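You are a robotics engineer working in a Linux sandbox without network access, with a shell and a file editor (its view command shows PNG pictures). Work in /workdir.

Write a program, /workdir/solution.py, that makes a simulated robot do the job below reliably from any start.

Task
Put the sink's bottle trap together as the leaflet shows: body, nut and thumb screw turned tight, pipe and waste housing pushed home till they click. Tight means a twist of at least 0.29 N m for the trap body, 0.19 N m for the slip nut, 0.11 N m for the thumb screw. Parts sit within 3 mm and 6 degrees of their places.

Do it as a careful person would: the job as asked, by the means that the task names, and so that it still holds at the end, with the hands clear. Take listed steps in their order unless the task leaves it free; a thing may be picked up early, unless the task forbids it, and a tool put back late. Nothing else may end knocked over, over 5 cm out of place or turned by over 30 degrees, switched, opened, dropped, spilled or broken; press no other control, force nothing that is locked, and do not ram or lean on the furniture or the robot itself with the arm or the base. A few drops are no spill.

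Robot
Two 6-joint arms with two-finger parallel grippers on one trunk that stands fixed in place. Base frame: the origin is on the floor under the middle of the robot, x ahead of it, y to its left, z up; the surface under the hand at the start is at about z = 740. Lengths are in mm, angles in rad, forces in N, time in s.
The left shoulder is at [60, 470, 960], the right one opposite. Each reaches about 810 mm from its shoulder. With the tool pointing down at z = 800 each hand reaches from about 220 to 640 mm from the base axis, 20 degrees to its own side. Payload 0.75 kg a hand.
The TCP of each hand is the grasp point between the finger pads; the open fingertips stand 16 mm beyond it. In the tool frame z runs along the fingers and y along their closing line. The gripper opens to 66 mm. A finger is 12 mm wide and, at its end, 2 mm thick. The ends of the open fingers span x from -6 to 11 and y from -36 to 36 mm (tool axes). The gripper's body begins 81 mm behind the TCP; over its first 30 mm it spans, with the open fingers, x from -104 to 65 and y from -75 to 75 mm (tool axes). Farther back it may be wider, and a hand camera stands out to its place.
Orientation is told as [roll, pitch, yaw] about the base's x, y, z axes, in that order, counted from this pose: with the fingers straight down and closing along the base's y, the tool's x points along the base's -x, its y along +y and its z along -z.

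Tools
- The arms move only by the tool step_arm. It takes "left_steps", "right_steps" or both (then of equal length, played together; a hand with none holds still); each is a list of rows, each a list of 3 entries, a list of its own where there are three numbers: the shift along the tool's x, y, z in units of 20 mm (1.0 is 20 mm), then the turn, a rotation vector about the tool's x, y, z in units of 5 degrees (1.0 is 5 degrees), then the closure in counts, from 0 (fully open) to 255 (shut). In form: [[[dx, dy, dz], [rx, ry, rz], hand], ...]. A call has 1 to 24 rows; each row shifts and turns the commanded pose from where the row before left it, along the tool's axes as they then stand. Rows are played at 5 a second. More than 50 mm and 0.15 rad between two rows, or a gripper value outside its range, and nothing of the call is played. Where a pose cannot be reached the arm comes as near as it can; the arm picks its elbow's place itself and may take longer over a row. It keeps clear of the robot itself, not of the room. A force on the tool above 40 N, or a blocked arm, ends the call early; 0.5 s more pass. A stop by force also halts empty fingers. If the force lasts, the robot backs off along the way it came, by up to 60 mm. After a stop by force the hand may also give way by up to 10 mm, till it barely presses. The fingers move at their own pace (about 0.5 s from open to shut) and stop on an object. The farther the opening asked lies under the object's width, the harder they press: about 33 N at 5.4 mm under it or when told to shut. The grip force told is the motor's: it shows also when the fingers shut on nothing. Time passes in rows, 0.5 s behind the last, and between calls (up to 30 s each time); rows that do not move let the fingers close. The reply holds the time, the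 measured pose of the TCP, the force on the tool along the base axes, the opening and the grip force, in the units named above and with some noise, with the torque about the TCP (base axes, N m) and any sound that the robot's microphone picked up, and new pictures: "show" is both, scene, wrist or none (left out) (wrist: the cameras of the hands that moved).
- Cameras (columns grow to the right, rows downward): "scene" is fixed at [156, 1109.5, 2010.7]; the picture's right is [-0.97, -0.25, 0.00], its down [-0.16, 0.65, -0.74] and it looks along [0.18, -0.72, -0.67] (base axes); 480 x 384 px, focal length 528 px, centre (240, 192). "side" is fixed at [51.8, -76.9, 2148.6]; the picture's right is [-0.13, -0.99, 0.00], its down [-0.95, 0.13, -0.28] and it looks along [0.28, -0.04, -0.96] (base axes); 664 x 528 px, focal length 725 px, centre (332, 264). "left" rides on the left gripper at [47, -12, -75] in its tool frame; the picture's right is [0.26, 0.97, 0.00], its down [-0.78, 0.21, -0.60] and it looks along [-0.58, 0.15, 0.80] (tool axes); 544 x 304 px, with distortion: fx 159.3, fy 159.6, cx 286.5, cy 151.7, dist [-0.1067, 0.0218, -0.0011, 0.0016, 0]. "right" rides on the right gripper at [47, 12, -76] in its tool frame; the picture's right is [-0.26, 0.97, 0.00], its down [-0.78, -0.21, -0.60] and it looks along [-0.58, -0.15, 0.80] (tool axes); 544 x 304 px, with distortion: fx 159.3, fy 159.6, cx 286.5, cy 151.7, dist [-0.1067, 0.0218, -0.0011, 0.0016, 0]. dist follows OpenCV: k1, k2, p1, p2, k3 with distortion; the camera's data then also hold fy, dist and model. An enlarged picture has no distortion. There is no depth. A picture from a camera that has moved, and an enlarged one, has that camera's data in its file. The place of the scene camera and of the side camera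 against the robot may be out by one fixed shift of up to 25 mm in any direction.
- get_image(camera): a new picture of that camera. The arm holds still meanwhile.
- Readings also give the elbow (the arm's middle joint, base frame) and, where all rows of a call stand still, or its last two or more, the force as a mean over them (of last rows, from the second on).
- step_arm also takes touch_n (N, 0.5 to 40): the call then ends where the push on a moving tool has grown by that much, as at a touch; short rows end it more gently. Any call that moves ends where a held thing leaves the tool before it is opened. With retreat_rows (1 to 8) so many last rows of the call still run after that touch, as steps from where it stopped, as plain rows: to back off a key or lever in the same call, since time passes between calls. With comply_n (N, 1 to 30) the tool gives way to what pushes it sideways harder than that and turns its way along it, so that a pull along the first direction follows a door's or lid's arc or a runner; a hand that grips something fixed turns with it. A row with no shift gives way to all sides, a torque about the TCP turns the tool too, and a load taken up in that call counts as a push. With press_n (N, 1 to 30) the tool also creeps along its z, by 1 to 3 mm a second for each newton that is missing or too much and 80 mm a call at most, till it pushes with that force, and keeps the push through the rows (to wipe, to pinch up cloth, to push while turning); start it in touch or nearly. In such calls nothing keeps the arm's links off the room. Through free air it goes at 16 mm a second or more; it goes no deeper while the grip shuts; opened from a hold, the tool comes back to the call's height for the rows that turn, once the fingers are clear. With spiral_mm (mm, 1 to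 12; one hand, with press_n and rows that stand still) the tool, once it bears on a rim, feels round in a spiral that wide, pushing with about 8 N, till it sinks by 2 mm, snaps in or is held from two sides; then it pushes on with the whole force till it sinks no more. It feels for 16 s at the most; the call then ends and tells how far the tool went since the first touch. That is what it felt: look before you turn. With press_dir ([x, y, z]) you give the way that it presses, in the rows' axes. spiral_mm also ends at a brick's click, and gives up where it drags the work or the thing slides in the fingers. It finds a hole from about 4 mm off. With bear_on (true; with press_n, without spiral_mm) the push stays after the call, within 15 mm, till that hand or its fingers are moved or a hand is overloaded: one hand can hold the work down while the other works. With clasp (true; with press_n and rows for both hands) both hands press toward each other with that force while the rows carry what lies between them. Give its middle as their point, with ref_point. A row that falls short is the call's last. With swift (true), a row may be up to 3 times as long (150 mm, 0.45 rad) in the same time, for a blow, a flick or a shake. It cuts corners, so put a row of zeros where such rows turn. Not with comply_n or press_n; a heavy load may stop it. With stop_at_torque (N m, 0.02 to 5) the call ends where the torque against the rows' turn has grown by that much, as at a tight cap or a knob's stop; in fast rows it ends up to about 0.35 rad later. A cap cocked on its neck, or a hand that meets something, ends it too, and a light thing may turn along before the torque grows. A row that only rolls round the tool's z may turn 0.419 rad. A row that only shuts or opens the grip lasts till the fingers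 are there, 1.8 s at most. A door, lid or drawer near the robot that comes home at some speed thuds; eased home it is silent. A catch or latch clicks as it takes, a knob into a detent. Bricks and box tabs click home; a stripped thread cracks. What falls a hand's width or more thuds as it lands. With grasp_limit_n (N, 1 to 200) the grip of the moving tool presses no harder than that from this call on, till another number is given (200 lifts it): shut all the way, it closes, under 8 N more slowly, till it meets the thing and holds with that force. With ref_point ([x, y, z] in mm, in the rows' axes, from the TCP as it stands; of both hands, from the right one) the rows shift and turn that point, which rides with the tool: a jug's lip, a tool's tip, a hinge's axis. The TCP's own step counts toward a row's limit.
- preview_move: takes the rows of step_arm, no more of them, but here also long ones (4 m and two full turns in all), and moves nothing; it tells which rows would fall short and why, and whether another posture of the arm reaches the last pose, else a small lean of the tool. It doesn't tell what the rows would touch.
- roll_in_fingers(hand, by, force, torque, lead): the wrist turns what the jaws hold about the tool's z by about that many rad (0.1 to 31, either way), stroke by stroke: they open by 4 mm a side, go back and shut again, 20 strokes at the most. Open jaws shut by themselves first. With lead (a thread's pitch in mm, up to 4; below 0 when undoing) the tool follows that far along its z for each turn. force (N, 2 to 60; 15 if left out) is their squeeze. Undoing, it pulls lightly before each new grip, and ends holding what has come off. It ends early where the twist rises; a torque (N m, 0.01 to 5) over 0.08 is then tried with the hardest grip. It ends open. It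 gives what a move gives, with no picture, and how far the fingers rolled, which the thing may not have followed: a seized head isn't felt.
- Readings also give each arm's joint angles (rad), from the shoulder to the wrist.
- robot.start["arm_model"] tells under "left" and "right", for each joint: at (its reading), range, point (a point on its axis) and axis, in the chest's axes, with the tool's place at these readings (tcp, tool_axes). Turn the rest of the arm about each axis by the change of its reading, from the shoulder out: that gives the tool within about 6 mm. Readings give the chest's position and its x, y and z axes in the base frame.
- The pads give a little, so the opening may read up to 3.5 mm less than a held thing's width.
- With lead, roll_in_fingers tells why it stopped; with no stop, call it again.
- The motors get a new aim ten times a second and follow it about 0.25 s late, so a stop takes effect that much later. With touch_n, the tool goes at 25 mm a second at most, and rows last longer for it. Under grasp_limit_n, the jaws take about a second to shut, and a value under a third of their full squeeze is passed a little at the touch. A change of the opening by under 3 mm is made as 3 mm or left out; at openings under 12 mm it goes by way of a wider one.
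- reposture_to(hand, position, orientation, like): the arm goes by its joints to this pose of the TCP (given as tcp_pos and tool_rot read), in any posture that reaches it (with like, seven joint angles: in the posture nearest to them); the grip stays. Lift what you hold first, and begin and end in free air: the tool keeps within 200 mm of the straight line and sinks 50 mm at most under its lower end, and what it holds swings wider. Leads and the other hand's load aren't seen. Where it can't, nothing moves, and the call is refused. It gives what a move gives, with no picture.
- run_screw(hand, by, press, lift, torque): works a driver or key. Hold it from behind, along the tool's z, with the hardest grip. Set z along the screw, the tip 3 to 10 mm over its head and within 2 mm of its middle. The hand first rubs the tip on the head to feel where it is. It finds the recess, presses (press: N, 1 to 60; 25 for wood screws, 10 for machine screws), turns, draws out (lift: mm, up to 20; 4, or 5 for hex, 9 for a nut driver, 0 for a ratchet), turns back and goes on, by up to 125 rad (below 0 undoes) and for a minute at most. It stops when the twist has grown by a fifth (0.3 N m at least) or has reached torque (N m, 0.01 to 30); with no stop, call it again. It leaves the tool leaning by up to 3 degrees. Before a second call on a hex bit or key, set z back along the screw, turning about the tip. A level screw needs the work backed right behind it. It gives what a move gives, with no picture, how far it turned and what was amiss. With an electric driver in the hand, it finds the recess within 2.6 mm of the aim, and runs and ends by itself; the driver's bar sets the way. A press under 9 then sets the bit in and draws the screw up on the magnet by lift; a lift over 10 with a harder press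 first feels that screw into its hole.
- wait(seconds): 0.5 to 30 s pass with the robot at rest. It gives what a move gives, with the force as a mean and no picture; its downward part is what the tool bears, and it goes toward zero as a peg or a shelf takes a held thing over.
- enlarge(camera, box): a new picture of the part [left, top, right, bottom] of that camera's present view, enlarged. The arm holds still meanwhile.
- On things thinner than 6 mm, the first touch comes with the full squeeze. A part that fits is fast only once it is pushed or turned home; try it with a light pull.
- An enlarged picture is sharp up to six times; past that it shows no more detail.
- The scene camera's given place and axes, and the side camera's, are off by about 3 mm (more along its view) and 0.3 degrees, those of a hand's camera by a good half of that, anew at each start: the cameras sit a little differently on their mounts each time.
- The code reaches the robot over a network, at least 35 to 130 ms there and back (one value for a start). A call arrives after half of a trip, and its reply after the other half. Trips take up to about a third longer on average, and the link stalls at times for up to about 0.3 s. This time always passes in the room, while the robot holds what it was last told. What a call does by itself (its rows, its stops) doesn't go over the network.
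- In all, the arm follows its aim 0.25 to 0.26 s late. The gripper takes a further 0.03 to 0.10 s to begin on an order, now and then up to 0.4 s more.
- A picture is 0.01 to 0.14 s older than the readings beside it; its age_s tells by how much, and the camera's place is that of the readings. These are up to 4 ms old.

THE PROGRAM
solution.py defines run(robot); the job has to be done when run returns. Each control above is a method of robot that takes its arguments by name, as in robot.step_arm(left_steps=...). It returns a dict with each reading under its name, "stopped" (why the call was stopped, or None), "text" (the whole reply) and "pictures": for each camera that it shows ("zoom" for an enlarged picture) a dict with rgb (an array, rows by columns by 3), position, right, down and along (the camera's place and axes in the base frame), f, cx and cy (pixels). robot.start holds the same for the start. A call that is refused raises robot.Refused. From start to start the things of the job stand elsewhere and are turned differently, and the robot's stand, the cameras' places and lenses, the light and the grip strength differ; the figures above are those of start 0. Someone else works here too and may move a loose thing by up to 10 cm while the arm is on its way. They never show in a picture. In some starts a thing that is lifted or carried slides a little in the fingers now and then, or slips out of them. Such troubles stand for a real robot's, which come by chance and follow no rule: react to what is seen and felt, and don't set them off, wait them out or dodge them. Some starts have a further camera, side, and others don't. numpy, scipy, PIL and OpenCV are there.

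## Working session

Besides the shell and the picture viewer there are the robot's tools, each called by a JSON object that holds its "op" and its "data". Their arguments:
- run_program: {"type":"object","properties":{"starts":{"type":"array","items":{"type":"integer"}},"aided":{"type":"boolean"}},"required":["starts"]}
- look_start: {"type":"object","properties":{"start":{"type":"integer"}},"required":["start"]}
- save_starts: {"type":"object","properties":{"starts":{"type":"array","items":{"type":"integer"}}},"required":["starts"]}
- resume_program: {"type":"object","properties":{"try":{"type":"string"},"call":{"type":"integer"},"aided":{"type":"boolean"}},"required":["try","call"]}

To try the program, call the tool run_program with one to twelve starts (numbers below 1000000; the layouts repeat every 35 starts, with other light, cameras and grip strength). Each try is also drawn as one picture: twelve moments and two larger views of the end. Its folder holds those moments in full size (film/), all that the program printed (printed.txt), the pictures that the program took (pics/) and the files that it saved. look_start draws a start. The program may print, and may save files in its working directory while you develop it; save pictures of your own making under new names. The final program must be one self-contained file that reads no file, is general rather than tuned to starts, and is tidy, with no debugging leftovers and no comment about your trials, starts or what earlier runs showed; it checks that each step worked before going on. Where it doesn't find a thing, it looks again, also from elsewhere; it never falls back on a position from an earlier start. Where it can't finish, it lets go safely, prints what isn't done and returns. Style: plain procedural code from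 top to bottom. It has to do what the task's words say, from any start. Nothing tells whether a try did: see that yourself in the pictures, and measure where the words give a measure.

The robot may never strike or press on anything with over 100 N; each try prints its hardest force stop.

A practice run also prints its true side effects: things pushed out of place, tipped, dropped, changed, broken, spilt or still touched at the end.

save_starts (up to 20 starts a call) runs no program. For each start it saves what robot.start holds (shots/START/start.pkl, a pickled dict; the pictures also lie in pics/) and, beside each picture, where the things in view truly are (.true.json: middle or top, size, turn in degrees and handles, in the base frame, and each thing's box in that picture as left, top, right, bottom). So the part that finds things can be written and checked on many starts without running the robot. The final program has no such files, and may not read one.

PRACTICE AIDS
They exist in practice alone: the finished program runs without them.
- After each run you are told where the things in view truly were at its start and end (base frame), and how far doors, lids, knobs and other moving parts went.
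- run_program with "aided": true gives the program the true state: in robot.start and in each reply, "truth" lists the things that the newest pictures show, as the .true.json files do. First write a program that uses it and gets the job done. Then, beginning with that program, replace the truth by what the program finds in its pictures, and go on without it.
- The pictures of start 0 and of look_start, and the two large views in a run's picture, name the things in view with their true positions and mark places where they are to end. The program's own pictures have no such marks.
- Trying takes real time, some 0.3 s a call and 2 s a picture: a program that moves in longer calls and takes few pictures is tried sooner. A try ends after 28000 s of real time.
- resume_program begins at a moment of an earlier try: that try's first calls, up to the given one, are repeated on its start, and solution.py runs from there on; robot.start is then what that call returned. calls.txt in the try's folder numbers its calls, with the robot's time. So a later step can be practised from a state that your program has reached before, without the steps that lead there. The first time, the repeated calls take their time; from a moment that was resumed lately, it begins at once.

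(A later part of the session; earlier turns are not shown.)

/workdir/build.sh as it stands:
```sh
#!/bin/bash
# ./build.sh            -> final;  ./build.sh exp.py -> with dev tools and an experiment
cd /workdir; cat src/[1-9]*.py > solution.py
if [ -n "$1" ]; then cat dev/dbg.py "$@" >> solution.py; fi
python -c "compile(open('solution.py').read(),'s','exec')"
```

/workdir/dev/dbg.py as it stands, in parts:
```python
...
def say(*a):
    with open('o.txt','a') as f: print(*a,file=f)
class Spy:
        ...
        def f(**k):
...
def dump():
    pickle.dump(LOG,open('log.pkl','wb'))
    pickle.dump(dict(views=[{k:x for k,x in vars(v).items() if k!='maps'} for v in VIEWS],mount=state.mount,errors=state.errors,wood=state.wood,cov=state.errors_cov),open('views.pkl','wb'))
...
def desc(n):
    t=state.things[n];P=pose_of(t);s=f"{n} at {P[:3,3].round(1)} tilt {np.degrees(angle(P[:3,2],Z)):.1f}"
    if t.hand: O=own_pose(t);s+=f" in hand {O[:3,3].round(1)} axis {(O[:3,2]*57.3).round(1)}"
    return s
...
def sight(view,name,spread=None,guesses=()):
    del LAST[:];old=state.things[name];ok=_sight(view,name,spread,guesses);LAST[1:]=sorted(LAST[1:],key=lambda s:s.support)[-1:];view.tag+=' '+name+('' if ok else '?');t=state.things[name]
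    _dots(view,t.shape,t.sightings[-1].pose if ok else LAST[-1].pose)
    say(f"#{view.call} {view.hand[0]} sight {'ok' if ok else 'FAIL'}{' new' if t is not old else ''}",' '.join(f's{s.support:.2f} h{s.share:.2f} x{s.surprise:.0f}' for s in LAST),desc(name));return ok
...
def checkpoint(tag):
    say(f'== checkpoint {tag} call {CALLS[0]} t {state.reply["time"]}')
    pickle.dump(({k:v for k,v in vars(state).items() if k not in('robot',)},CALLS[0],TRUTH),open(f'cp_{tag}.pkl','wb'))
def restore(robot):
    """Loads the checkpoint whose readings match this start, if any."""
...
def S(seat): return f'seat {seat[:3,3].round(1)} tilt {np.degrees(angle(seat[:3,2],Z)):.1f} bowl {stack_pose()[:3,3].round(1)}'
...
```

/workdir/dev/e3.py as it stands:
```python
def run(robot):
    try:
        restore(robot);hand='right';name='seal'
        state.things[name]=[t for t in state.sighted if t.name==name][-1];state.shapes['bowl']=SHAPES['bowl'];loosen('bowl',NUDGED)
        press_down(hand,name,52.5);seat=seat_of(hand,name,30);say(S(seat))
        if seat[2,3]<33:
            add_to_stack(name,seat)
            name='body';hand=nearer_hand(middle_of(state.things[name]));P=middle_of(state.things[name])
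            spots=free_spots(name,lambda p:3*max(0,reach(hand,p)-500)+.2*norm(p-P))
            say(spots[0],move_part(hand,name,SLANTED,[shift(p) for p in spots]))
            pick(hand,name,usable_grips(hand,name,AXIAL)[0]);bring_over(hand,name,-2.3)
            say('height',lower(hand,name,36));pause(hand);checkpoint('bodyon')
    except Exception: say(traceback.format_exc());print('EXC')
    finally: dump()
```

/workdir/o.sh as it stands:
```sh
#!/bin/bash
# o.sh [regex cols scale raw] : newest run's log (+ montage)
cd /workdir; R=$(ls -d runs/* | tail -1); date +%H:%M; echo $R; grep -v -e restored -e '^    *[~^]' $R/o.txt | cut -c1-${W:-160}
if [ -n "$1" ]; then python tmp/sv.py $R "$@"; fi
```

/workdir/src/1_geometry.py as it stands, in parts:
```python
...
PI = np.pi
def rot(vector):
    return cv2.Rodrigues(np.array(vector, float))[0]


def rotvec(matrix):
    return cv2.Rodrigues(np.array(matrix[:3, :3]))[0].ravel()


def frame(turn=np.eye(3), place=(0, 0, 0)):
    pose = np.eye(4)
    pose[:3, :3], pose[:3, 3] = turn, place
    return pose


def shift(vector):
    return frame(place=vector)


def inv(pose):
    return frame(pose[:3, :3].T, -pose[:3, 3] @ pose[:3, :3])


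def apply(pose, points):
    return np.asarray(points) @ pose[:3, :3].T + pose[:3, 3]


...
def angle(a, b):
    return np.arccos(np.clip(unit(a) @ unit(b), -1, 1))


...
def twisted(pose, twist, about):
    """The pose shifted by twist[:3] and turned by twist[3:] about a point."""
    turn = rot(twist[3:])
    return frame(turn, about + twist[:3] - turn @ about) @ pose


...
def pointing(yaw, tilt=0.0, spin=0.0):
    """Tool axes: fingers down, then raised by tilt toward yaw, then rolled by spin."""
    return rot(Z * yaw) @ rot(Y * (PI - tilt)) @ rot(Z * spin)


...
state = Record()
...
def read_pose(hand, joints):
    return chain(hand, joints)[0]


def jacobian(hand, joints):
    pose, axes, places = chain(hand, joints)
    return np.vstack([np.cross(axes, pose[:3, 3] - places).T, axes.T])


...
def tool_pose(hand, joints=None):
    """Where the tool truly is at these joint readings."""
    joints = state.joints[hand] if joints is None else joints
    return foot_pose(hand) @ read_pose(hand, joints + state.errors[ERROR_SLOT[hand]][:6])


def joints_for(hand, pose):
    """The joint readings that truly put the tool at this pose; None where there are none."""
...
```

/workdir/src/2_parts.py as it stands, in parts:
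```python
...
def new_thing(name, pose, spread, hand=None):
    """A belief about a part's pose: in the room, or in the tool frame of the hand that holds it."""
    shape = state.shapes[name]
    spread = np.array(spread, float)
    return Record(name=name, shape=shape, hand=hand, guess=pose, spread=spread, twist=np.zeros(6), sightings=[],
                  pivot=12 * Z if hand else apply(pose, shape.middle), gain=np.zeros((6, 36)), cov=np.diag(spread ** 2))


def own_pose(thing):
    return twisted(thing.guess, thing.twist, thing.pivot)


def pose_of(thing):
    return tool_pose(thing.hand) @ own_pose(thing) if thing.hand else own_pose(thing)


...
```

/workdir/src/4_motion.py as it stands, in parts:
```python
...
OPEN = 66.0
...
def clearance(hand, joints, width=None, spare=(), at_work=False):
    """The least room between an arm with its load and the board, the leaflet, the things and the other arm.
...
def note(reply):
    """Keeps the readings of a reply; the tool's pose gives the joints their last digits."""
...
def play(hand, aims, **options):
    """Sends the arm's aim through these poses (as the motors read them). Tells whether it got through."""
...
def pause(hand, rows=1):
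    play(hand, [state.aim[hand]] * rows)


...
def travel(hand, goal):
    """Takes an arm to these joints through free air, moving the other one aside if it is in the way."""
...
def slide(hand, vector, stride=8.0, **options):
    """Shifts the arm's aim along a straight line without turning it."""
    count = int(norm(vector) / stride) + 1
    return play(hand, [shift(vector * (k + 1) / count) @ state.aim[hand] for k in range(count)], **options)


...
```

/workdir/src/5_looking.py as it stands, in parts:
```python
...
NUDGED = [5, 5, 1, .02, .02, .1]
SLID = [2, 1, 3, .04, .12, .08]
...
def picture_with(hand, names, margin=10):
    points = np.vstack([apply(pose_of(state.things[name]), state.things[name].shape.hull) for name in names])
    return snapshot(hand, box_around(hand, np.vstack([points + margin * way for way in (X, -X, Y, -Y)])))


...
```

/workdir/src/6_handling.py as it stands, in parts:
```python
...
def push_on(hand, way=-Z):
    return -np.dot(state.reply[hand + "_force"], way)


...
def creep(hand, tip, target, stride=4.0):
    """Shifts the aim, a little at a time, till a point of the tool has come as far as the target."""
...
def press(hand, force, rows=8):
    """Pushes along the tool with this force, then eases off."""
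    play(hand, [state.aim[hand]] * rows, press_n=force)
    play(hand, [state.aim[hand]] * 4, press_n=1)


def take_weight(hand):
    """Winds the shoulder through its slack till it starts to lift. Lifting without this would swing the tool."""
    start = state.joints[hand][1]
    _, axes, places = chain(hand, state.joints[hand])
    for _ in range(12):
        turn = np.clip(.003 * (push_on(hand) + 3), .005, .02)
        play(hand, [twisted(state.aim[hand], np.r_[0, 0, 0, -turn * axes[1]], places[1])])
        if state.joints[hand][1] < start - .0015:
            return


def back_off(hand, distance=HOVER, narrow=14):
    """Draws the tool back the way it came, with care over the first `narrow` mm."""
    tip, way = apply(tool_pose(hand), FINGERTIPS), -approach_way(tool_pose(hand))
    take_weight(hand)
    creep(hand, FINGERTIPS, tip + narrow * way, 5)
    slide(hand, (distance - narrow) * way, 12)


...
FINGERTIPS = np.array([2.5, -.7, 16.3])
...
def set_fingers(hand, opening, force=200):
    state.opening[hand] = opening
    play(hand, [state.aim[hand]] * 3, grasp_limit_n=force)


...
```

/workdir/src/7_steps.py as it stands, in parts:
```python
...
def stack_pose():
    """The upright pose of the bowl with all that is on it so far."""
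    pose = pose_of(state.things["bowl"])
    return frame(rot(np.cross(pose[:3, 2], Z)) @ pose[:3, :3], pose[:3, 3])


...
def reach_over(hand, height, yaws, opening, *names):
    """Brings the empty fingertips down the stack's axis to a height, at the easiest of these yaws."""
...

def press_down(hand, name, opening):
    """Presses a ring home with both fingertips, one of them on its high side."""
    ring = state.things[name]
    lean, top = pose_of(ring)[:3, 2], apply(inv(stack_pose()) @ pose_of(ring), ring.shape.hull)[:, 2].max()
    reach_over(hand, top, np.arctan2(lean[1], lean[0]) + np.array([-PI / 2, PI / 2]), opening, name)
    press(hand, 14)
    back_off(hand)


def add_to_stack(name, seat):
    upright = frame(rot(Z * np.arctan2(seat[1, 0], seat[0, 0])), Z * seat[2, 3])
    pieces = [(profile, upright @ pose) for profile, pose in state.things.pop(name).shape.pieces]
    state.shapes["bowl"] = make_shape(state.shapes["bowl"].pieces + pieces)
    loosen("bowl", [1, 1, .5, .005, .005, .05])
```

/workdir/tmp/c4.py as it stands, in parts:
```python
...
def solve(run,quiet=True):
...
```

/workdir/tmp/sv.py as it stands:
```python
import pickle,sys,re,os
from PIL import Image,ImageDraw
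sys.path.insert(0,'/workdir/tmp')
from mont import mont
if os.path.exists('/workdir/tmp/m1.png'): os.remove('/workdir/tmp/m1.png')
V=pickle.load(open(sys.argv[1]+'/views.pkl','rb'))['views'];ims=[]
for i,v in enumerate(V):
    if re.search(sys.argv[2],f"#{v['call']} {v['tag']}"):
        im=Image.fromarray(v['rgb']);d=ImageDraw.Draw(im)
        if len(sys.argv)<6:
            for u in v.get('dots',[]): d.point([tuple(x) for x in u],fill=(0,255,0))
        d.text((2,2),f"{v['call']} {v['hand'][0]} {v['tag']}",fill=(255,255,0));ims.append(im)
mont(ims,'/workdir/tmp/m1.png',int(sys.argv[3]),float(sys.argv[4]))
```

```bash
cd /workdir && W=130 ./o.sh |grep -v 'sight ok s'; R=$(ls -d runs/*|tail -1); cut -c1-100 $R/moves.txt|sed -n '12,23p';cut -c1-100 $R/moves.txt|tail -8
```

```text
10:05
runs/045_start0
#229 r steer 9 steps ok rad 1.1 tan -0.2 z 0.1 F [1.2, 1.9, 3.6] reach 528
#240 back_off rad [-0.5 -1.  -1.9 -0.7 -1.9 -3.6 -0.1  1.   1.9] tan 0.6
#241 r sight ok new s0.20 h0.69 x1 s0.62 h0.92 x21 bowl at [319.5   5.6 752.1] tilt 3.6
#241 r sight ok new s0.20 h0.99 x1 s0.81 h0.92 x2 seal at [317.3   7.8 789.2] tilt 13.8
seat [-0.9  0.6 35.3] tilt 13.9 bowl [317.9   6.9 753.4]
227  r 1 r529.8 t588.5 z819.3 F 1 0 2.5 Mz -0.03 w 52.8 0.0 q6 1.39 lag 4 3 -12 -15 7 12 
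228  r 1 r530.0 t588.1 z816.4 F 0 1 2.7 Mz -0.05 w 52.8 0.1 q6 1.39 lag 4 6 -13 -15 7 11 
229  r 1 r530.2 t588.2 z815.3 F 2 -0 3.6 Mz -0.02 w 52.8 0.1 q6 1.39 lag 4 5 -13 -15 5 11 
230  r 8 r531.9 t587.2 z801.6 F -2 0 16.5 Mz -0.05 w 53.8 3.1 q6 1.39 lag 2 28 -8 -15 -31 10 press_n
231  r 4 r530.0 t586.9 z801.3 F 3 0 1.9 Mz -0.06 w 52.8 0.1 q6 1.39 lag 1 -4 -16 -14 18 11 press_n=1
232  r 1 r529.6 t586.7 z801.5 F 8 -0 -1.3 Mz -0.05 w 52.8 0.0 q6 1.39 lag 1 20 -14 -15 8 11 
233  r 1 r529.2 t586.8 z801.3 F 10 -0 -1.4 Mz -0.03 w 53.0 0.3 q6 1.39 lag 1 25 -11 -15 8 10 
234  r 1 r528.2 t586.6 z801.2 F 4 1 -3.2 Mz -0.04 w 52.8 0.0 q6 1.39 lag 1 30 -12 -16 12 10 
235  r 1 r529.4 t586.4 z801.6 F 10 1 -3.4 Mz 0.01 w 52.8 0.0 q6 1.39 lag 1 34 -11 -16 7 10 
236  r 1 r528.3 t586.4 z805.6 F 7 -0 -5.2 Mz 0.0 w 52.8 0.0 q6 1.39 lag 1 33 -6 -17 6 10 
237  r 1 r526.6 t586.3 z807.9 F -1 0 -4.7 Mz 0.03 w 52.8 0.1 q6 1.39 lag 0 32 5 -17 4 9 
238  r 1 r530.0 t586.4 z814.5 F -2 -1 -4.1 Mz 0.03 w 52.8 0.0 q6 1.39 lag -1 28 7 -16 4 9 
235  r 1 r529.4 t586.4 z801.6 F 10 1 -3.4 Mz 0.01 w 52.8 0.0 q6 1.39 lag 1 34 -11 -16 7 10 
236  r 1 r528.3 t586.4 z805.6 F 7 -0 -5.2 Mz 0.0 w 52.8 0.0 q6 1.39 lag 1 33 -6 -17 6 10 
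237  r 1 r526.6 t586.3 z807.9 F -1 0 -4.7 Mz 0.03 w 52.8 0.1 q6 1.39 lag 0 32 5 -17 4 9 
238  r 1 r530.0 t586.4 z814.5 F -2 -1 -4.1 Mz 0.03 w 52.8 0.0 q6 1.39 lag -1 28 7 -16 4 9 
239  r 1 r531.1 t586.3 z816.1 F -2 -1 -3.6 Mz -0.01 w 52.8 0.0 q6 1.39 lag -2 29 3 -16 4 8 
240  r 5 r531.8 t586.2 z865.2 F 0 0 -4.8 Mz -0.08 w 52.8 0.1 q6 1.38 lag -2 30 8 -16 2 6 
242  r 24 r514.3 t523.7 z865.3 F 8 -2 -3.5 Mz -0.07 w 52.8 0.1 q6 -1.94 lag 11 24 -23 -43 3 86 
243  r 2 r514.7 t520.8 z866.2 F 9 -2 -3.8 Mz -0.06 w 52.8 0.2 q6 -2.01 lag 3 21 -11 -21 -3 14 
```

```bash
cd /workdir && python - <<'E'
s=open('src/6_handling.py').read()
a=s.index('def take_weight');b=s.index('def back_off')
s=s[:a]+'''def wind(hand, turns):
    """Turns the joints' aims by these small angles."""
    joints = state.joints[hand]
    play(hand, [twisted(state.aim[hand], jacobian(hand, joints) @ turns, read_pose(hand, joints)[:3, 3])])


def take_weight(hand, way=Z):
    """Winds the joints through their slack till the shoulder starts to lift. A plain lift would swing the tool."""
    start = state.joints[hand]
    rates = np.linalg.solve(jacobian(hand, start), np.r_[way, 0, 0, 0])
    turns = np.clip(2000 * rates, -1, 1) * [0, 0, .011, 0, .004, 0]
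    for _ in range(12):
        turns[1] = -np.clip(.003 * (push_on(hand) + 3), .005, .02)
        wind(hand, turns)
        turns *= 0
        if state.joints[hand][1] < start[1] - .0015:
            return


'''+s[b:]
s=s.replace("    take_weight(hand)\n    creep(hand, FINGERTIPS, tip + narrow","    take_weight(hand, way)\n    creep(hand, FINGERTIPS, tip + narrow")
open('src/6_handling.py','w').write(s)
s=open('src/7_steps.py').read()
a=s.index('def press_down');b=s.index('def add_to_stack')
s=s[:a]+'''def press_down(hand, name, opening):
    """Presses a ring home with both fingertips: on its high side, unless that is still up at the rim."""
    lean, seat = pose_of(state.things[name])[:3, 2], inv(stack_pose()) @ pose_of(state.things[name])
    yaw = np.arctan2(lean[1], lean[0]) + (0 if angle(lean, Z) > .15 else PI / 2)
    reach_over(hand, seat[2, 3] + state.shapes[name].height + 1, [yaw, yaw + PI], opening, name)
    press(hand, 25, 5)
    set_fingers(hand, OPEN)
    back_off(hand)


'''+s[b:]
open('src/7_steps.py','w').write(s)
E
sed -i 's/52.5/51.5/' dev/e3.py; ./build.sh dev/e3.py
```

```text
(no output)
```

{"op": "resume_program", "data": {"try": "038_start0", "call": 214}}

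```text
start 0: the program ran to its end; ended at 474 s after 128 calls; force stops 0; side effects: tp body is still touched; picture: runs/046_start0/film.png
truly, at the start (base frame, mm): trap bowl middle [441.0, -137.0, 773.0], turned -108.0 degrees; bowl seal middle [396.0, -16.0, 763.0], turned -90.0 degrees; pipe washer middle [396.0, 74.0, 765.0], turned -90.0 degrees; waste gasket middle [397.0, -276.0, 764.0], turned -90.0 degrees; waste strainer middle [350.0, -445.0, 758.0], turned -138.0 degrees; trap body middle [540.0, -26.0, 777.0], turned 26.0 degrees; slip nut middle [563.0, 165.0, 761.0], turned 123.0 degrees; inlet pipe middle [547.0, -156.0, 770.0], turned 149.0 degrees; waste housing middle [552.0, -381.0, 771.0], turned 104.0 degrees; thumb screw middle [532.0, -473.0, 764.0], turned -20.0 degrees; trap board middle [456.0, -146.0, 754.0], turned -90.0 degrees
truly, at the end (base frame, mm): trap bowl middle [312.0, -5.0, 774.0], turned -124.0 degrees; bowl seal middle [313.0, -5.0, 784.0], turned -38.0 degrees; pipe washer middle [386.0, 67.0, 765.0], turned -89.0 degrees; waste gasket middle [392.0, -283.0, 764.0], turned -89.0 degrees; waste strainer middle [348.0, -452.0, 758.0], turned -137.0 degrees; trap body middle [303.0, 1.0, 833.0], turned 146.0 degrees; slip nut middle [552.0, 161.0, 761.0], turned 124.0 degrees; inlet pipe middle [541.0, -161.0, 770.0], turned 150.0 degrees; waste housing middle [549.0, -385.0, 771.0], turned 105.0 degrees; thumb screw middle [531.0, -476.0, 764.0], turned -19.0 degrees; trap board middle [450.0, -152.0, 754.0], turned -89.0 degrees
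```

```bash
cd /workdir && W=130 ./o.sh |grep -v 'sight ok s'; R=$(ls -d runs/*|tail -1); cut -c1-100 $R/moves.txt|grep -B1 -A2 -m1 press;cut -c1-100 $R/moves.txt|tail -8
```

```text
10:11
runs/046_start0
#228 r steer 9 steps ok rad 0.5 tan -0.1 z -0.1 F [0.8, 1.6, 2.2] reach 528
#240 r sight ok new s0.82 h0.42 x60 s0.85 h0.57 x9 seal at [312.5  -5.6 781.6] tilt 1.5
seat [ 1.   0.4 29.6] tilt 0.5 bowl [311.3  -5.8 752.7]
#242 PICK body right w 46.2 wall 0 tilt 30 slant 0.26 cost 1.52
#247 r sight ok new s0.32 h1.00 x2 s0.82 h1.00 x4 body at [503.5  -1.7 781.5] tilt 91.0
#248 r steer 1 steps ok rad -7.1 tan 0.4 z -3.5 F [1.2, 1.2, -4.5] reach 618
#260 r steer 11 steps ok rad -0.4 tan -0.3 z -0.1 F [-12.4, -6.3, 2.9] reach 623
   width 45.2 30.4
#286 r steer 10 steps ok rad 1.1 tan -0.0 z 0.5 F [-2.6, -4.8, 3.4] reach 496
[ 424.02 -133.39  752.  ] True
#297 PICK body right w 46.2 wall 0 tilt 0 slant 0.00 cost 0.15
#308 r steer 7 steps ok rad 0.8 tan -0.4 z 0.3 F [1.8, 1.4, 3.3] reach 495
#317 r steer 8 steps ok rad 0.1 tan -0.3 z 0.1 F [1.8, 1.4, 2.9] reach 495
#325 back_off rad [-0.4  0.5  2.6  3.   2.1 -2.2] tan 0.9
   width 44.0 30.8
#341 r steer 8 steps HIT rad 2.7 tan -1.1 z 6.0 F [3.6, 8.4, 8.9] reach 528
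height 41.98767857106718
== checkpoint bodyon call 342 t 474.1
228  r 1 r530.8 t592.3 z809.4 F 2 0 2.2 Mz -0.08 w 51.8 0.0 q6 -0.18 lag 4 0 -1 -15 -5 9 
229  r 5 r536.1 t592.0 z801.1 F -7 1 22.6 Mz 0.12 w 51.8 0.1 q6 -0.18 lag 3 15 1 -13 -46 4 press_n=2
230  r 4 r532.6 t591.7 z801.1 F 5 1 4.3 Mz -0.04 w 51.8 0.0 q6 -0.18 lag 3 -19 -7 -13 13 4 press_n=1
231  r 3 r529.2 t591.1 z798.5 F -3 0 1.3 Mz 0.07 w 65.8 0.1 q6 -0.18 lag 1 5 -2 -13 1 4 grasp_limit_
335  r 5 r528.6 t591.8 z888.5 F 8 0 0.5 Mz 0.0 w 44.0 30.4 q6 -2.36 lag 1 5 11 -15 -10 8 
336  r 1 r526.6 t592.1 z881.0 F 8 1 -0.3 Mz 0.0 w 44.0 30.3 q6 -2.36 lag 3 3 16 -15 -10 9 
337  r 1 r526.9 t591.9 z878.3 F 5 0 1.9 Mz -0.04 w 44.0 30.3 q6 -2.36 lag 4 -3 17 -15 -11 10 
338  r 1 r528.1 t591.9 z877.9 F 1 -0 1.8 Mz -0.05 w 44.0 30.6 q6 -2.36 lag 5 -6 10 -15 -7 12 
339  r 1 r527.8 t592.0 z874.3 F 1 1 2.7 Mz -0.06 w 44.0 30.3 q6 -2.36 lag 7 -5 6 -15 -7 12 
340  r 1 r527.3 t590.6 z872.2 F 8 1 5.8 Mz -0.1 w 44.0 30.0 q6 -2.36 lag 6 -4 2 -16 -4 14 
341  r 1 r527.8 t590.0 z872.3 F 9 1 8.9 Mz -0.08 w 44.0 29.6 q6 -2.36 lag 5 -6 -2 -17 -4 13 
342  r 1 r527.9 t590.0 z872.2 F 8 1 8.8 Mz -0.12 w 44.0 30.4 q6 -2.36 lag 5 -6 -1 -17 -5 13 
```

```bash
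cd /workdir && cat > dev/e4.py <<'E'
def run(robot):
    try:
        restore(robot);hand='right';name='body';say(desc(name))
        def look(tag):
            v=picture_with(hand,[name,'bowl']);v.tag=tag;sight(v,name,SLID);sight(v,'bowl',NUDGED);say(S(inv(stack_pose())@pose_of(state.things[name])))
        look('a')
        c=apply(own_pose(state.things[name]),70*Z)
        for k in range(12):
            play(hand,[state.aim[hand]@shift(c)@frame(rot(Z*a))@shift(-c) for a in (.14,.28,.42)],press_n=8,stop_at_torque=.3)
        look('b');pause(hand);checkpoint('turned')
    except Exception: say(traceback.format_exc());print('EXC')
    finally: dump()
E
./build.sh dev/e4.py
```

```text
(no output)
```

{"op": "resume_program", "data": {"try": "046_start0", "call": 342}}

```text
start 0: the program ran to its end; ended at 490 s after 15 calls; force stops 0; side effects: tp body is still touched; picture: runs/047_start0/film.png
truly, at the start (base frame, mm): trap bowl middle [441.0, -137.0, 773.0], turned -108.0 degrees; bowl seal middle [396.0, -16.0, 763.0], turned -90.0 degrees; pipe washer middle [396.0, 74.0, 765.0], turned -90.0 degrees; waste gasket middle [397.0, -276.0, 764.0], turned -90.0 degrees; waste strainer middle [350.0, -445.0, 758.0], turned -138.0 degrees; trap body middle [540.0, -26.0, 777.0], turned 26.0 degrees; slip nut middle [563.0, 165.0, 761.0], turned 123.0 degrees; inlet pipe middle [547.0, -156.0, 770.0], turned 149.0 degrees; waste housing middle [552.0, -381.0, 771.0], turned 104.0 degrees; thumb screw middle [532.0, -473.0, 764.0], turned -20.0 degrees; trap board middle [456.0, -146.0, 754.0], turned -90.0 degrees
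truly, at the end (base frame, mm): trap bowl middle [322.0, -7.0, 774.0], turned -159.0 degrees; bowl seal middle [322.0, -7.0, 784.0], turned -73.0 degrees; pipe washer middle [386.0, 67.0, 765.0], turned -89.0 degrees; waste gasket middle [392.0, -283.0, 764.0], turned -89.0 degrees; waste strainer middle [348.0, -452.0, 758.0], turned -137.0 degrees; trap body middle [311.0, -15.0, 831.0], turned -141.0 degrees; slip nut middle [552.0, 161.0, 761.0], turned 124.0 degrees; inlet pipe middle [541.0, -161.0, 770.0], turned 150.0 degrees; waste housing middle [549.0, -385.0, 771.0], turned 105.0 degrees; thumb screw middle [531.0, -475.0, 764.0], turned -19.0 degrees; trap board middle [450.0, -152.0, 754.0], turned -89.0 degrees
```

```bash
cd /workdir && W=200 ./o.sh . 2 1 raw; R=$(ls -d runs/*|tail -1); cut -c1-90 $R/moves.txt
```

```text
10:22
runs/047_start0
body at [313.7  -3.6 794.4] tilt 1.4 in hand [ 0.8 -0.7 77.7] axis [  0.1  -0.1 -57.3]
#343 r sight ok s0.80 h0.81 x17 s0.81 h0.82 x0 body at [312.4  -5.2 794.8] tilt 1.2 in hand [ 0.4 -0.6 77.5] axis [  0.3  -0.2 -57.3]
#343 r sight ok s0.81 h0.23 x4 s0.78 h0.07 x2 bowl at [310.5  -5.4 752.5] tilt 0.7
seat [ 1.8  0.9 42.2] tilt 1.3 bowl [310.5  -5.4 752.5]
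#356 r sight ok s0.78 h0.79 x15 s0.78 h0.79 x0 body at [320.3  -6.9 793. ] tilt 1.5 in hand [ 0.2 -0.6 77.3] axis [  0.6  -0.2 -57.3]
#356 r sight FAIL s0.31 h0.32 x4 s0.81 h0.08 x3 bowl at [310.5  -5.4 752.5] tilt 0.7
seat [ 9.7  2.  40.5] tilt 1.5 bowl [310.5  -5.4 752.5]
== checkpoint turned call 357 t 490.1
344  r 3 r528.2 t588.1 z872.3 F 8 -0 10.2 Mz 0.12 w 44.0 29.6 q6 -1.96 lag 1 -7 0 -20 -8 -
345  r 3 r528.0 t587.5 z872.2 F 2 0 9.2 Mz 0.08 w 44.0 30.6 q6 -1.54 lag -2 -9 3 -16 -8 -4
346  r 3 r528.1 t587.3 z872.1 F -1 -1 9.3 Mz 0.16 w 43.8 29.8 q6 -1.12 lag -3 -10 5 -16 -9
347  r 3 r528.4 t586.7 z871.9 F -4 -0 7.9 Mz 0.15 w 43.8 30.0 q6 -0.70 lag -4 -8 3 -17 -5 
348  r 3 r529.0 t586.5 z871.4 F 2 -1 9.0 Mz 0.11 w 43.8 29.3 q6 -0.28 lag -3 -10 7 -18 -11
349  r 3 r529.0 t585.6 z871.2 F -8 -1 8.5 Mz 0.13 w 43.8 29.9 q6 0.14 lag -5 -11 7 -17 -9 
350  r 3 r529.4 t584.5 z871.0 F -8 -1 9.9 Mz 0.11 w 43.8 29.7 q6 0.56 lag -5 -10 7 -19 -9 
351  r 3 r529.5 t583.8 z871.2 F -5 -1 8.4 Mz 0.16 w 43.8 29.5 q6 0.98 lag -5 -11 6 -20 -9 
352  r 3 r529.8 t583.0 z870.9 F -9 -1 10.1 Mz 0.15 w 43.8 29.6 q6 1.40 lag -5 -8 3 -20 -8 
353  r 3 r529.9 t583.7 z870.8 F -2 -1 9.0 Mz 0.14 w 43.8 29.6 q6 1.81 lag -5 -7 0 -16 -7 -
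354  r 3 r529.1 t583.2 z870.6 F -4 -1 6.7 Mz 0.14 w 43.8 29.6 q6 2.23 lag -6 -7 0 -15 -5 -
355  r 3 r529.9 t582.7 z870.2 F 7 -1 11.7 Mz 0.09 w 43.8 29.4 q6 2.66 lag -6 -5 -3 -17 -9 
357  r 1 r530.1 t582.8 z870.1 F 8 -1 11.8 Mz 0.08 w 43.8 29.7 q6 2.66 lag -6 -6 -1 -18 -11
```

View /workdir/tmp/m1.png

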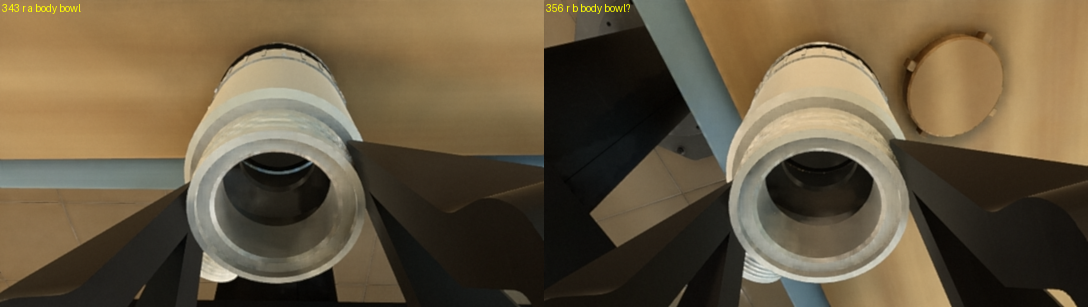

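```bash
cd /workdir && cat > dev/e4.py <<'E'
def run(robot):
    try:
        restore(robot);hand='right';name='body'
        c=apply(own_pose(state.things[name]),70*Z)
        def roll(a,n,**k): return play(hand,[state.aim[hand]@shift(c)@frame(rot(Z*a*(i+1)/n))@shift(-c) for i in range(n)],**k)
        for s in range(4):
            play(hand,[state.aim[hand]]*4,press_n=1);set_fingers(hand,OPEN);roll(-2.6-state.joints[hand][5],36);set_fingers(hand,30)
            out=[]
            for k in range(8):
                ok=roll(.65,5,press_n=20 if s<2 else 30,stop_at_torque=.6);out.append(f'{tool_pose(hand)[2,3]:.1f}/{state.reply[hand+"_moment"][2]}')
                if not ok: break
            say(s,*out,state.reply[hand+'_force'],tool_pose(hand)[:2,3].round(1),state.width[hand])
            if not ok: break
        pause(hand);checkpoint('turned')
    except Exception: say(traceback.format_exc());print('EXC')
    finally: dump()
E
./build.sh dev/e4.py
```

```text
(no output)
```

{"op": "resume_program", "data": {"try": "047_start0", "call": 357}}

```text
start 0: the program ran to its end; ended at 568 s after 40 calls; force stops 1, the hardest at 44 N; side effects: tp body is still touched; picture: runs/048_start0/film.png
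truly, at the start (base frame, mm): trap bowl middle [441.0, -137.0, 773.0], turned -108.0 degrees; bowl seal middle [396.0, -16.0, 763.0], turned -90.0 degrees; pipe washer middle [396.0, 74.0, 765.0], turned -90.0 degrees; waste gasket middle [397.0, -276.0, 764.0], turned -90.0 degrees; waste strainer middle [350.0, -445.0, 758.0], turned -138.0 degrees; trap body middle [540.0, -26.0, 777.0], turned 26.0 degrees; slip nut middle [563.0, 165.0, 761.0], turned 123.0 degrees; inlet pipe middle [547.0, -156.0, 770.0], turned 149.0 degrees; waste housing middle [552.0, -381.0, 771.0], turned 104.0 degrees; thumb screw middle [532.0, -473.0, 764.0], turned -20.0 degrees; trap board middle [456.0, -146.0, 754.0], turned -90.0 degrees
truly, at the end (base frame, mm): trap bowl middle [339.0, -3.0, 777.0], turned -150.0 degrees; bowl seal middle [339.0, -5.0, 787.0], turned -63.0 degrees; pipe washer middle [386.0, 67.0, 765.0], turned -89.0 degrees; waste gasket middle [392.0, -283.0, 764.0], turned -89.0 degrees; waste strainer middle [348.0, -452.0, 758.0], turned -137.0 degrees; trap body middle [326.0, -17.0, 827.0], turned -150.0 degrees; slip nut middle [552.0, 161.0, 761.0], turned 124.0 degrees; inlet pipe middle [541.0, -160.0, 770.0], turned 150.0 degrees; waste housing middle [549.0, -385.0, 771.0], turned 105.0 degrees; thumb screw middle [532.0, -472.0, 764.0], turned -19.0 degrees; trap board middle [450.0, -152.0, 754.0], turned -89.0 degrees
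```

```bash
cd /workdir && W=250 ./o.sh; R=$(ls -d runs/*|tail -1); cut -c1-100 $R/moves.txt | sed -n 12,20p
```

```text
10:30
runs/048_start0
0 862.8/0.05 862.2/0.13 861.5/0.15 859.8/0.11 858.2/0.16 856.7/0.16 856.1/0.18 854.7/0.14 [0.9, 0.1, 22.3] [323.5  -4.2] 53.8
1 842.5/0.08 842.4/0.14 842.1/0.12 840.3/0.14 838.8/0.18 837.3/0.27 835.7/0.18 834.3/0.11 [3.8, 0.0, 21.9] [327.2  -6.2] 53.8
   !! 396 step_arm stopped in row 5 (right hand): the force on the tool passed its limit at 44 N (the readings are from after the stop); the commanded pose is now the measured one ['stops so far: 1, the hardest at 44 N', 'stopped in row 5 (right hand
2 824.0/0.18 812.2/0.18 810.2/0.19 807.6/0.19 808.5/0.16 799.9/0.1 802.9/0.41 806.6/-0.08 [-2.0, -3.9, 1.0] [337.5  22.4] 40.0
   !! 397 step_arm None ['stops so far: 1, the hardest at 44 N']
== checkpoint turned call 397 t 567.5
369  r 5 r535.2 t576.5 z856.1 F -2 -1 21.0 Mz 0.18 w 53.8 32.8 q6 1.95 lag -16 -17 1 -20 -28 -4 pres
370  r 5 r535.2 t580.8 z854.7 F 1 -1 22.3 Mz 0.14 w 53.8 32.6 q6 2.60 lag -10 -13 -5 -15 -25 -6 pres
371  r 4 r531.3 t580.5 z854.5 F -1 -1 4.9 Mz 0.08 w 53.8 32.8 q6 2.60 lag -9 -15 -5 -18 -4 1 press_n
372  r 3 r528.3 t582.1 z851.8 F 2 -1 2.0 Mz 0.08 w 65.8 0.1 q6 2.60 lag -8 0 8 -14 -17 0 grasp_limit
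373  r 24 r527.3 t585.0 z846.6 F 5 1 1.4 Mz -0.05 w 65.8 0.4 q6 -0.85 lag -4 16 -3 -16 -9 1750 
374  r 12 r524.7 t585.4 z843.7 F 3 1 0.7 Mz -0.11 w 65.8 0.4 q6 -2.59 lag -4 15 8 -13 -11 12 
375  r 3 r524.4 t585.3 z843.9 F 0 -0 0.4 Mz -0.12 w 53.8 32.9 q6 -2.59 lag -4 15 8 -15 -10 8 grasp_l
376  r 5 r533.4 t585.0 z842.5 F 1 0 16.4 Mz 0.08 w 54.0 33.0 q6 -1.95 lag -4 15 13 -20 -63 2 press_n
377  r 5 r537.8 t585.8 z842.4 F -4 -1 18.1 Mz 0.14 w 54.0 33.3 q6 -1.31 lag -4 -16 -2 -18 -39 -9 pre
```

```bash
cd /workdir
cat > dev/e4.py <<'E'
WORKER,HELPER='right','left'
def side_grips(point):
    found=[]
    for yaw in np.arange(36)*PI/18:
        tool=frame(pointing(yaw,1.4),point)@shift(9*Z-FINGERTIPS)
        path=[joints_for(HELPER,tool@shift(-d*Z)) for d in (0,40,80)]
        if all(j is not None and j[4]>.5 and j[2]>.6 and abs(j[3])<2.6 for j in path):
            room=min(clearance(HELPER,j,OPEN,['bowl','body','arm'],True) for j in path)
            say(round(np.degrees(yaw)),path[0].round(2),round(room,1),round(clearance(HELPER,path[0],OPEN,['bowl','body'],True),1))
            if room>3: found.append((abs(path[0][3])*.3+1/path[0][4]+.5/path[0][2]+2/room,tool))
    return min(found,key=lambda f:f[0])[1]
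def run(robot):
    try:
        restore(robot);hand='right';name='body'
        play(hand,[state.aim[hand]]*4,press_n=1)
        state.things['bowl']=new_thing('bowl',own_pose(state.things[name])@shift(-40*Z),[1,1,2,.02,.02,.1],hand)
        back_off(hand,42);P=apply(pose_of(state.things['bowl']),13.5*Z);say(P)
        tool=side_grips(P);h=HELPER
        travel(h,joints_for(h,shift(60*Z)@tool@shift(-75*Z)));slide(h,-50*Z)
        pad=FINGERTIPS-9*Z
        for back in (45,0):
            v=picture_with(h,['bowl','body']);sight(v,'body');sight(v,'bowl');P=apply(pose_of(state.things['bowl']),13.5*Z)
            creep(h,pad,P-back*tool[:3,2],8);say('miss',apply(inv(tool_pose(h)),P)-pad,np.degrees(rotvec(inv(tool)@tool_pose(h))))
        set_fingers(h,30);v=picture_with(h,['bowl','body']);sight(v,'body');sight(v,'bowl')
        pause(h);checkpoint('steady')
        r=state.robot.roll_in_fingers(hand=hand,by=25,lead=3,torque=.4,force=25);note(r)
        v=picture_with(h,['bowl','body']);v.tag='end'
    except Exception: say(traceback.format_exc());print('EXC')
    finally: dump()
E
./build.sh dev/e4.py
```

```text
(no output)
```

{"op": "resume_program", "data": {"try": "047_start0", "call": 357}}

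```text
start 0: the program ran to its end; ended at 586 s after 61 calls; force stops 0; side effects: tp body is still touched; picture: runs/049_start0/film.png
truly, at the start (base frame, mm): trap bowl middle [441.0, -137.0, 773.0], turned -108.0 degrees; bowl seal middle [396.0, -16.0, 763.0], turned -90.0 degrees; pipe washer middle [396.0, 74.0, 765.0], turned -90.0 degrees; waste gasket middle [397.0, -276.0, 764.0], turned -90.0 degrees; waste strainer middle [350.0, -445.0, 758.0], turned -138.0 degrees; trap body middle [540.0, -26.0, 777.0], turned 26.0 degrees; slip nut middle [563.0, 165.0, 761.0], turned 123.0 degrees; inlet pipe middle [547.0, -156.0, 770.0], turned 149.0 degrees; waste housing middle [552.0, -381.0, 771.0], turned 104.0 degrees; thumb screw middle [532.0, -473.0, 764.0], turned -20.0 degrees; trap board middle [456.0, -146.0, 754.0], turned -90.0 degrees
truly, at the end (base frame, mm): trap bowl middle [271.0, -500.0, 772.0], turned 101.0 degrees; bowl seal middle [262.0, -500.0, 777.0], turned -137.0 degrees; pipe washer middle [386.0, 67.0, 765.0], turned -89.0 degrees; waste gasket middle [392.0, -283.0, 764.0], turned -89.0 degrees; waste strainer middle [348.0, -452.0, 758.0], turned -137.0 degrees; trap body middle [216.0, -491.0, 790.0], turned 112.0 degrees; slip nut middle [552.0, 161.0, 761.0], turned 124.0 degrees; inlet pipe middle [541.0, -161.0, 770.0], turned 150.0 degrees; waste housing middle [549.0, -385.0, 771.0], turned 105.0 degrees; thumb screw middle [532.0, -474.0, 764.0], turned -19.0 degrees; trap board middle [450.0, -152.0, 754.0], turned -89.0 degrees
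```

```bash
cd /workdir && W=700 ./o.sh . 4 .7 raw | sed 's/in hand.*//'; R=$(ls -d runs/*|tail -1); cut -c1-100 $R/moves.txt | tail -5
```

```text
10:37
runs/049_start0
#367 back_off rad [-2.2 -3.2 -1.8 -2.3 -1.5 -1.7 -0.3  0.5  1.3] tan 1.1
[318.21  -6.37 807.98]
0 [-1.47  1.    1.42  1.59  1.38 -2.4 ] 9.3 9.3
10 [-1.47  1.09  1.21  1.45  1.51 -2.28] 9.3 9.3
230 [-0.7   1.07  1.27 -1.4   1.47  2.36] -6.7 -6.7
240 [-0.71  0.98  1.47 -1.55  1.34  2.48] -4.4 -4.4
250 [-0.73  0.92  1.65 -1.75  1.24  2.6 ] 8.4 8.4
260 [-0.77  0.86  1.79 -1.98  1.17  2.73] 9.3 9.3
270 [-0.83  0.83  1.91 -2.25  1.13  2.86] 9.3 9.3
320 [-1.3   0.8   1.98  2.54  1.12 -2.9 ] 9.3 9.3
330 [-1.37  0.83  1.88  2.25  1.14 -2.78] 9.3 9.3
340 [-1.42  0.87  1.76  1.99  1.19 -2.65] 9.3 9.3
350 [-1.45  0.93  1.6   1.77  1.27 -2.52] 9.3 9.3
   !! 371 step_arm None ["left hand out of reach, approached as far as the arm can: row 3 (row 3: the arm would meet the robot's body; short by 7.0 mm and 0.0 rad)"]
#372 l sight FAIL s0.00 h0.00 x0 body at [ 273.7 -489.4 1042.1] tilt 2.2 
#372 l sight FAIL s0.00 h0.00 x0 bowl at [ 273.9 -487.9 1002.1] tilt 2.2 
   !! 382 step_arm None ['left hand out of reach, approached as far as the arm can: row 1 (row 1: joint 2 at its end (1 is at the shoulder); short by 3.0 mm and 0.0 rad)']
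   !! 383 step_arm None ['left hand out of reach, approached as far as the arm can: row 1 (row 1: joint 2 at its end (1 is at the shoulder); short by 7.0 mm and 0.0 rad)']
   !! 384 step_arm None ['left hand out of reach, approached as far as the arm can: row 1 (row 1: joint 2 at its end (1 is at the shoulder); short by 7.0 mm and 0.0 rad)']
   !! 385 step_arm None ['left hand out of reach, approached as far as the arm can: row 1 (row 1: joint 2 at its end (1 is at the shoulder); short by 8.0 mm and 0.0 rad)']
   !! 386 step_arm None ['left hand out of reach, approached as far as the arm can: row 1 (row 1: joint 2 at its end (1 is at the shoulder); short by 7.0 mm and 0.0 rad)']
   !! 387 step_arm None ['left hand out of reach, approached as far as the arm can: row 1 (row 1: joint 2 at its end (1 is at the shoulder); short by 8.0 mm and 0.0 rad)']
   !! 388 step_arm None ['left hand out of reach, approached as far as the arm can: row 1 (row 1: joint 2 at its end (1 is at the shoulder); short by 8.0 mm and 0.0 rad)']
   !! 389 step_arm None ['left hand out of reach, approached as far as the arm can: row 1 (row 1: joint 2 at its end (1 is at the shoulder); short by 7.0 mm and 0.0 rad)']
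   !! 390 step_arm None ['left hand out of reach, approached as far as the arm can: row 1 (row 1: joint 2 at its end (1 is at the shoulder); short by 8.0 mm and 0.0 rad)']
   !! 391 step_arm None ['left hand out of reach, approached as far as the arm can: row 1 (row 1: joint 2 at its end (1 is at the shoulder); short by 8.0 mm and 0.0 rad)']
   !! 392 step_arm None ['left hand out of reach, approached as far as the arm can: row 1 (row 1: joint 2 at its end (1 is at the shoulder); short by 7.0 mm and 0.0 rad)']
miss [-114.58 -388.87  -42.25] [2.48 0.28 1.07]
#393 l sight FAIL s0.00 h0.00 x0 body at [ 272.5 -489.5 1041.7] tilt 2.2 
#393 l sight FAIL s0.00 h0.00 x0 bowl at [ 272.5 -488.  1001.7] tilt 2.2 
   !! 394 step_arm None ['left hand out of reach, approached as far as the arm can: row 1 (row 1: joint 2 at its end (1 is at the shoulder); short by 8.0 mm and 0.0 rad)']
   !! 395 step_arm None ['left hand out of reach, approached as far as the arm can: row 1 (row 1: joint 2 at its end (1 is at the shoulder); short by 7.0 mm and 0.0 rad)']
   !! 396 step_arm None ['left hand out of reach, approached as far as the arm can: row 1 (row 1: joint 2 at its end (1 is at the shoulder); short by 8.0 mm and 0.0 rad)']
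   !! 397 step_arm None ['left hand out of reach, approached as far as the arm can: row 1 (row 1: joint 2 at its end (1 is at the shoulder); short by 8.0 mm and 0.0 rad)']
   !! 398 step_arm None ['left hand out of reach, approached as far as the arm can: row 1 (row 1: joint 2 at its end (1 is at the shoulder); short by 9.0 mm and 0.0 rad)']
   !! 399 step_arm None ['left hand out of reach, approached as far as the arm can: row 1 (row 1: joint 2 at its end (1 is at the shoulder); short by 8.0 mm and 0.0 rad)']
   !! 400 step_arm None ['left hand out of reach, approached as far as the arm can: row 1 (row 1: joint 2 at its end (1 is at the shoulder); short by 9.0 mm and 0.0 rad)']
   !! 401 step_arm None ['left hand out of reach, approached as far as the arm can: row 1 (row 1: joint 2 at its end (1 is at the shoulder); short by 7.0 mm and 0.0 rad)']
   !! 402 step_arm None ['left hand out of reach, approached as far as the arm can: row 1 (row 1: joint 2 at its end (1 is at the shoulder); short by 7.0 mm and 0.0 rad)']
   !! 403 step_arm None ['left hand out of reach, approached as far as the arm can: row 1 (row 1: joint 2 at its end (1 is at the shoulder); short by 9.0 mm and 0.0 rad)']
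   !! 404 step_arm None ['left hand out of reach, approached as far as the arm can: row 1 (row 1: joint 2 at its end (1 is at the shoulder); short by 8.0 mm and 0.0 rad)']
   !! 405 step_arm None ['left hand out of reach, approached as far as the arm can: row 1 (row 1: joint 2 at its end (1 is at the shoulder); short by 11.0 mm and 0.0 rad)']
   !! 406 step_arm None ['left hand out of reach, approached as far as the arm can: row 1 (row 1: joint 2 at its end (1 is at the shoulder); short by 9.0 mm and 0.0 rad)']
   !! 407 step_arm None ['left hand out of reach, approached as far as the arm can: row 1 (row 1: joint 2 at its end (1 is at the shoulder); short by 10.0 mm and 0.0 rad)']
   !! 408 step_arm None ['left hand out of reach, approached as far as the arm can: row 1 (row 1: joint 2 at its end (1 is at the shoulder); short by 8.0 mm and 0.0 rad)']
   !! 409 step_arm None ['left hand out of reach, approached as far as the arm can: row 1 (row 1: joint 2 at its end (1 is at the shoulder); short by 8.0 mm and 0.0 rad)']
   !! 410 step_arm None ['left hand out of reach, approached as far as the arm can: row 1 (row 1: joint 2 at its end (1 is at the shoulder); short by 7.0 mm and 0.0 rad)']
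   !! 411 step_arm None ['left hand out of reach, approached as far as the arm can: row 1 (row 1: joint 2 at its end (1 is at the shoulder); short by 9.0 mm and 0.0 rad)']
   !! 412 step_arm None ['left hand out of reach, approached as far as the arm can: row 1 (row 1: joint 2 at its end (1 is at the shoulder); short by 8.0 mm and 0.0 rad)']
   !! 413 step_arm None ['left hand out of reach, approached as far as the arm can: row 1 (row 1: joint 2 at its end (1 is at the shoulder); short by 9.0 mm and 0.0 rad)']
miss [-105.39 -379.95  -24.4 ] [5.07 0.84 0.73]
#415 l sight FAIL s0.00 h0.00 x0 body at [ 272.2 -489.5 1041.7] tilt 2.3 
#415 l sight FAIL s0.00 h0.00 x0 bowl at [ 272.2 -487.9 1001.8] tilt 2.3 
== checkpoint steady call 416 t 548.3
   !! 417 roll_in_fingers the grip shut on nothing ['heard: thud', 'fingers rolled: 2.618', 'strokes: 2', 'stopped: the grip shut on nothing']
412  l 1 r606.6 t-700.1 z909.7 F -3 1 0.5 Mz 0.09 w 66.0 0.0 q6 -1.75 lag ['left hand out of reach, 
413  l 1 r606.5 t-700.1 z909.7 F -2 0 0.0 Mz 0.09 w 66.0 0.1 q6 -1.75 lag ['left hand out of reach, 
414  l 3 r606.5 t-700.2 z905.6 F 13 -4 -1.5 Mz 0.05 w 30.0 0.0 q6 -1.76 lag grasp_limit_n=200 
416  l 1 r606.4 t-700.2 z905.7 F 12 -6 -3.0 Mz 0.07 w 30.0 0.1 q6 -1.76 lag 
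417 roll r 0 r216.0 t-62.8 z1113.2 F 1 0 0.8 Mz -0.04 w 0.0 22.8 q6 3.05 lag -34 8 21 15 -16 3054 ha
```

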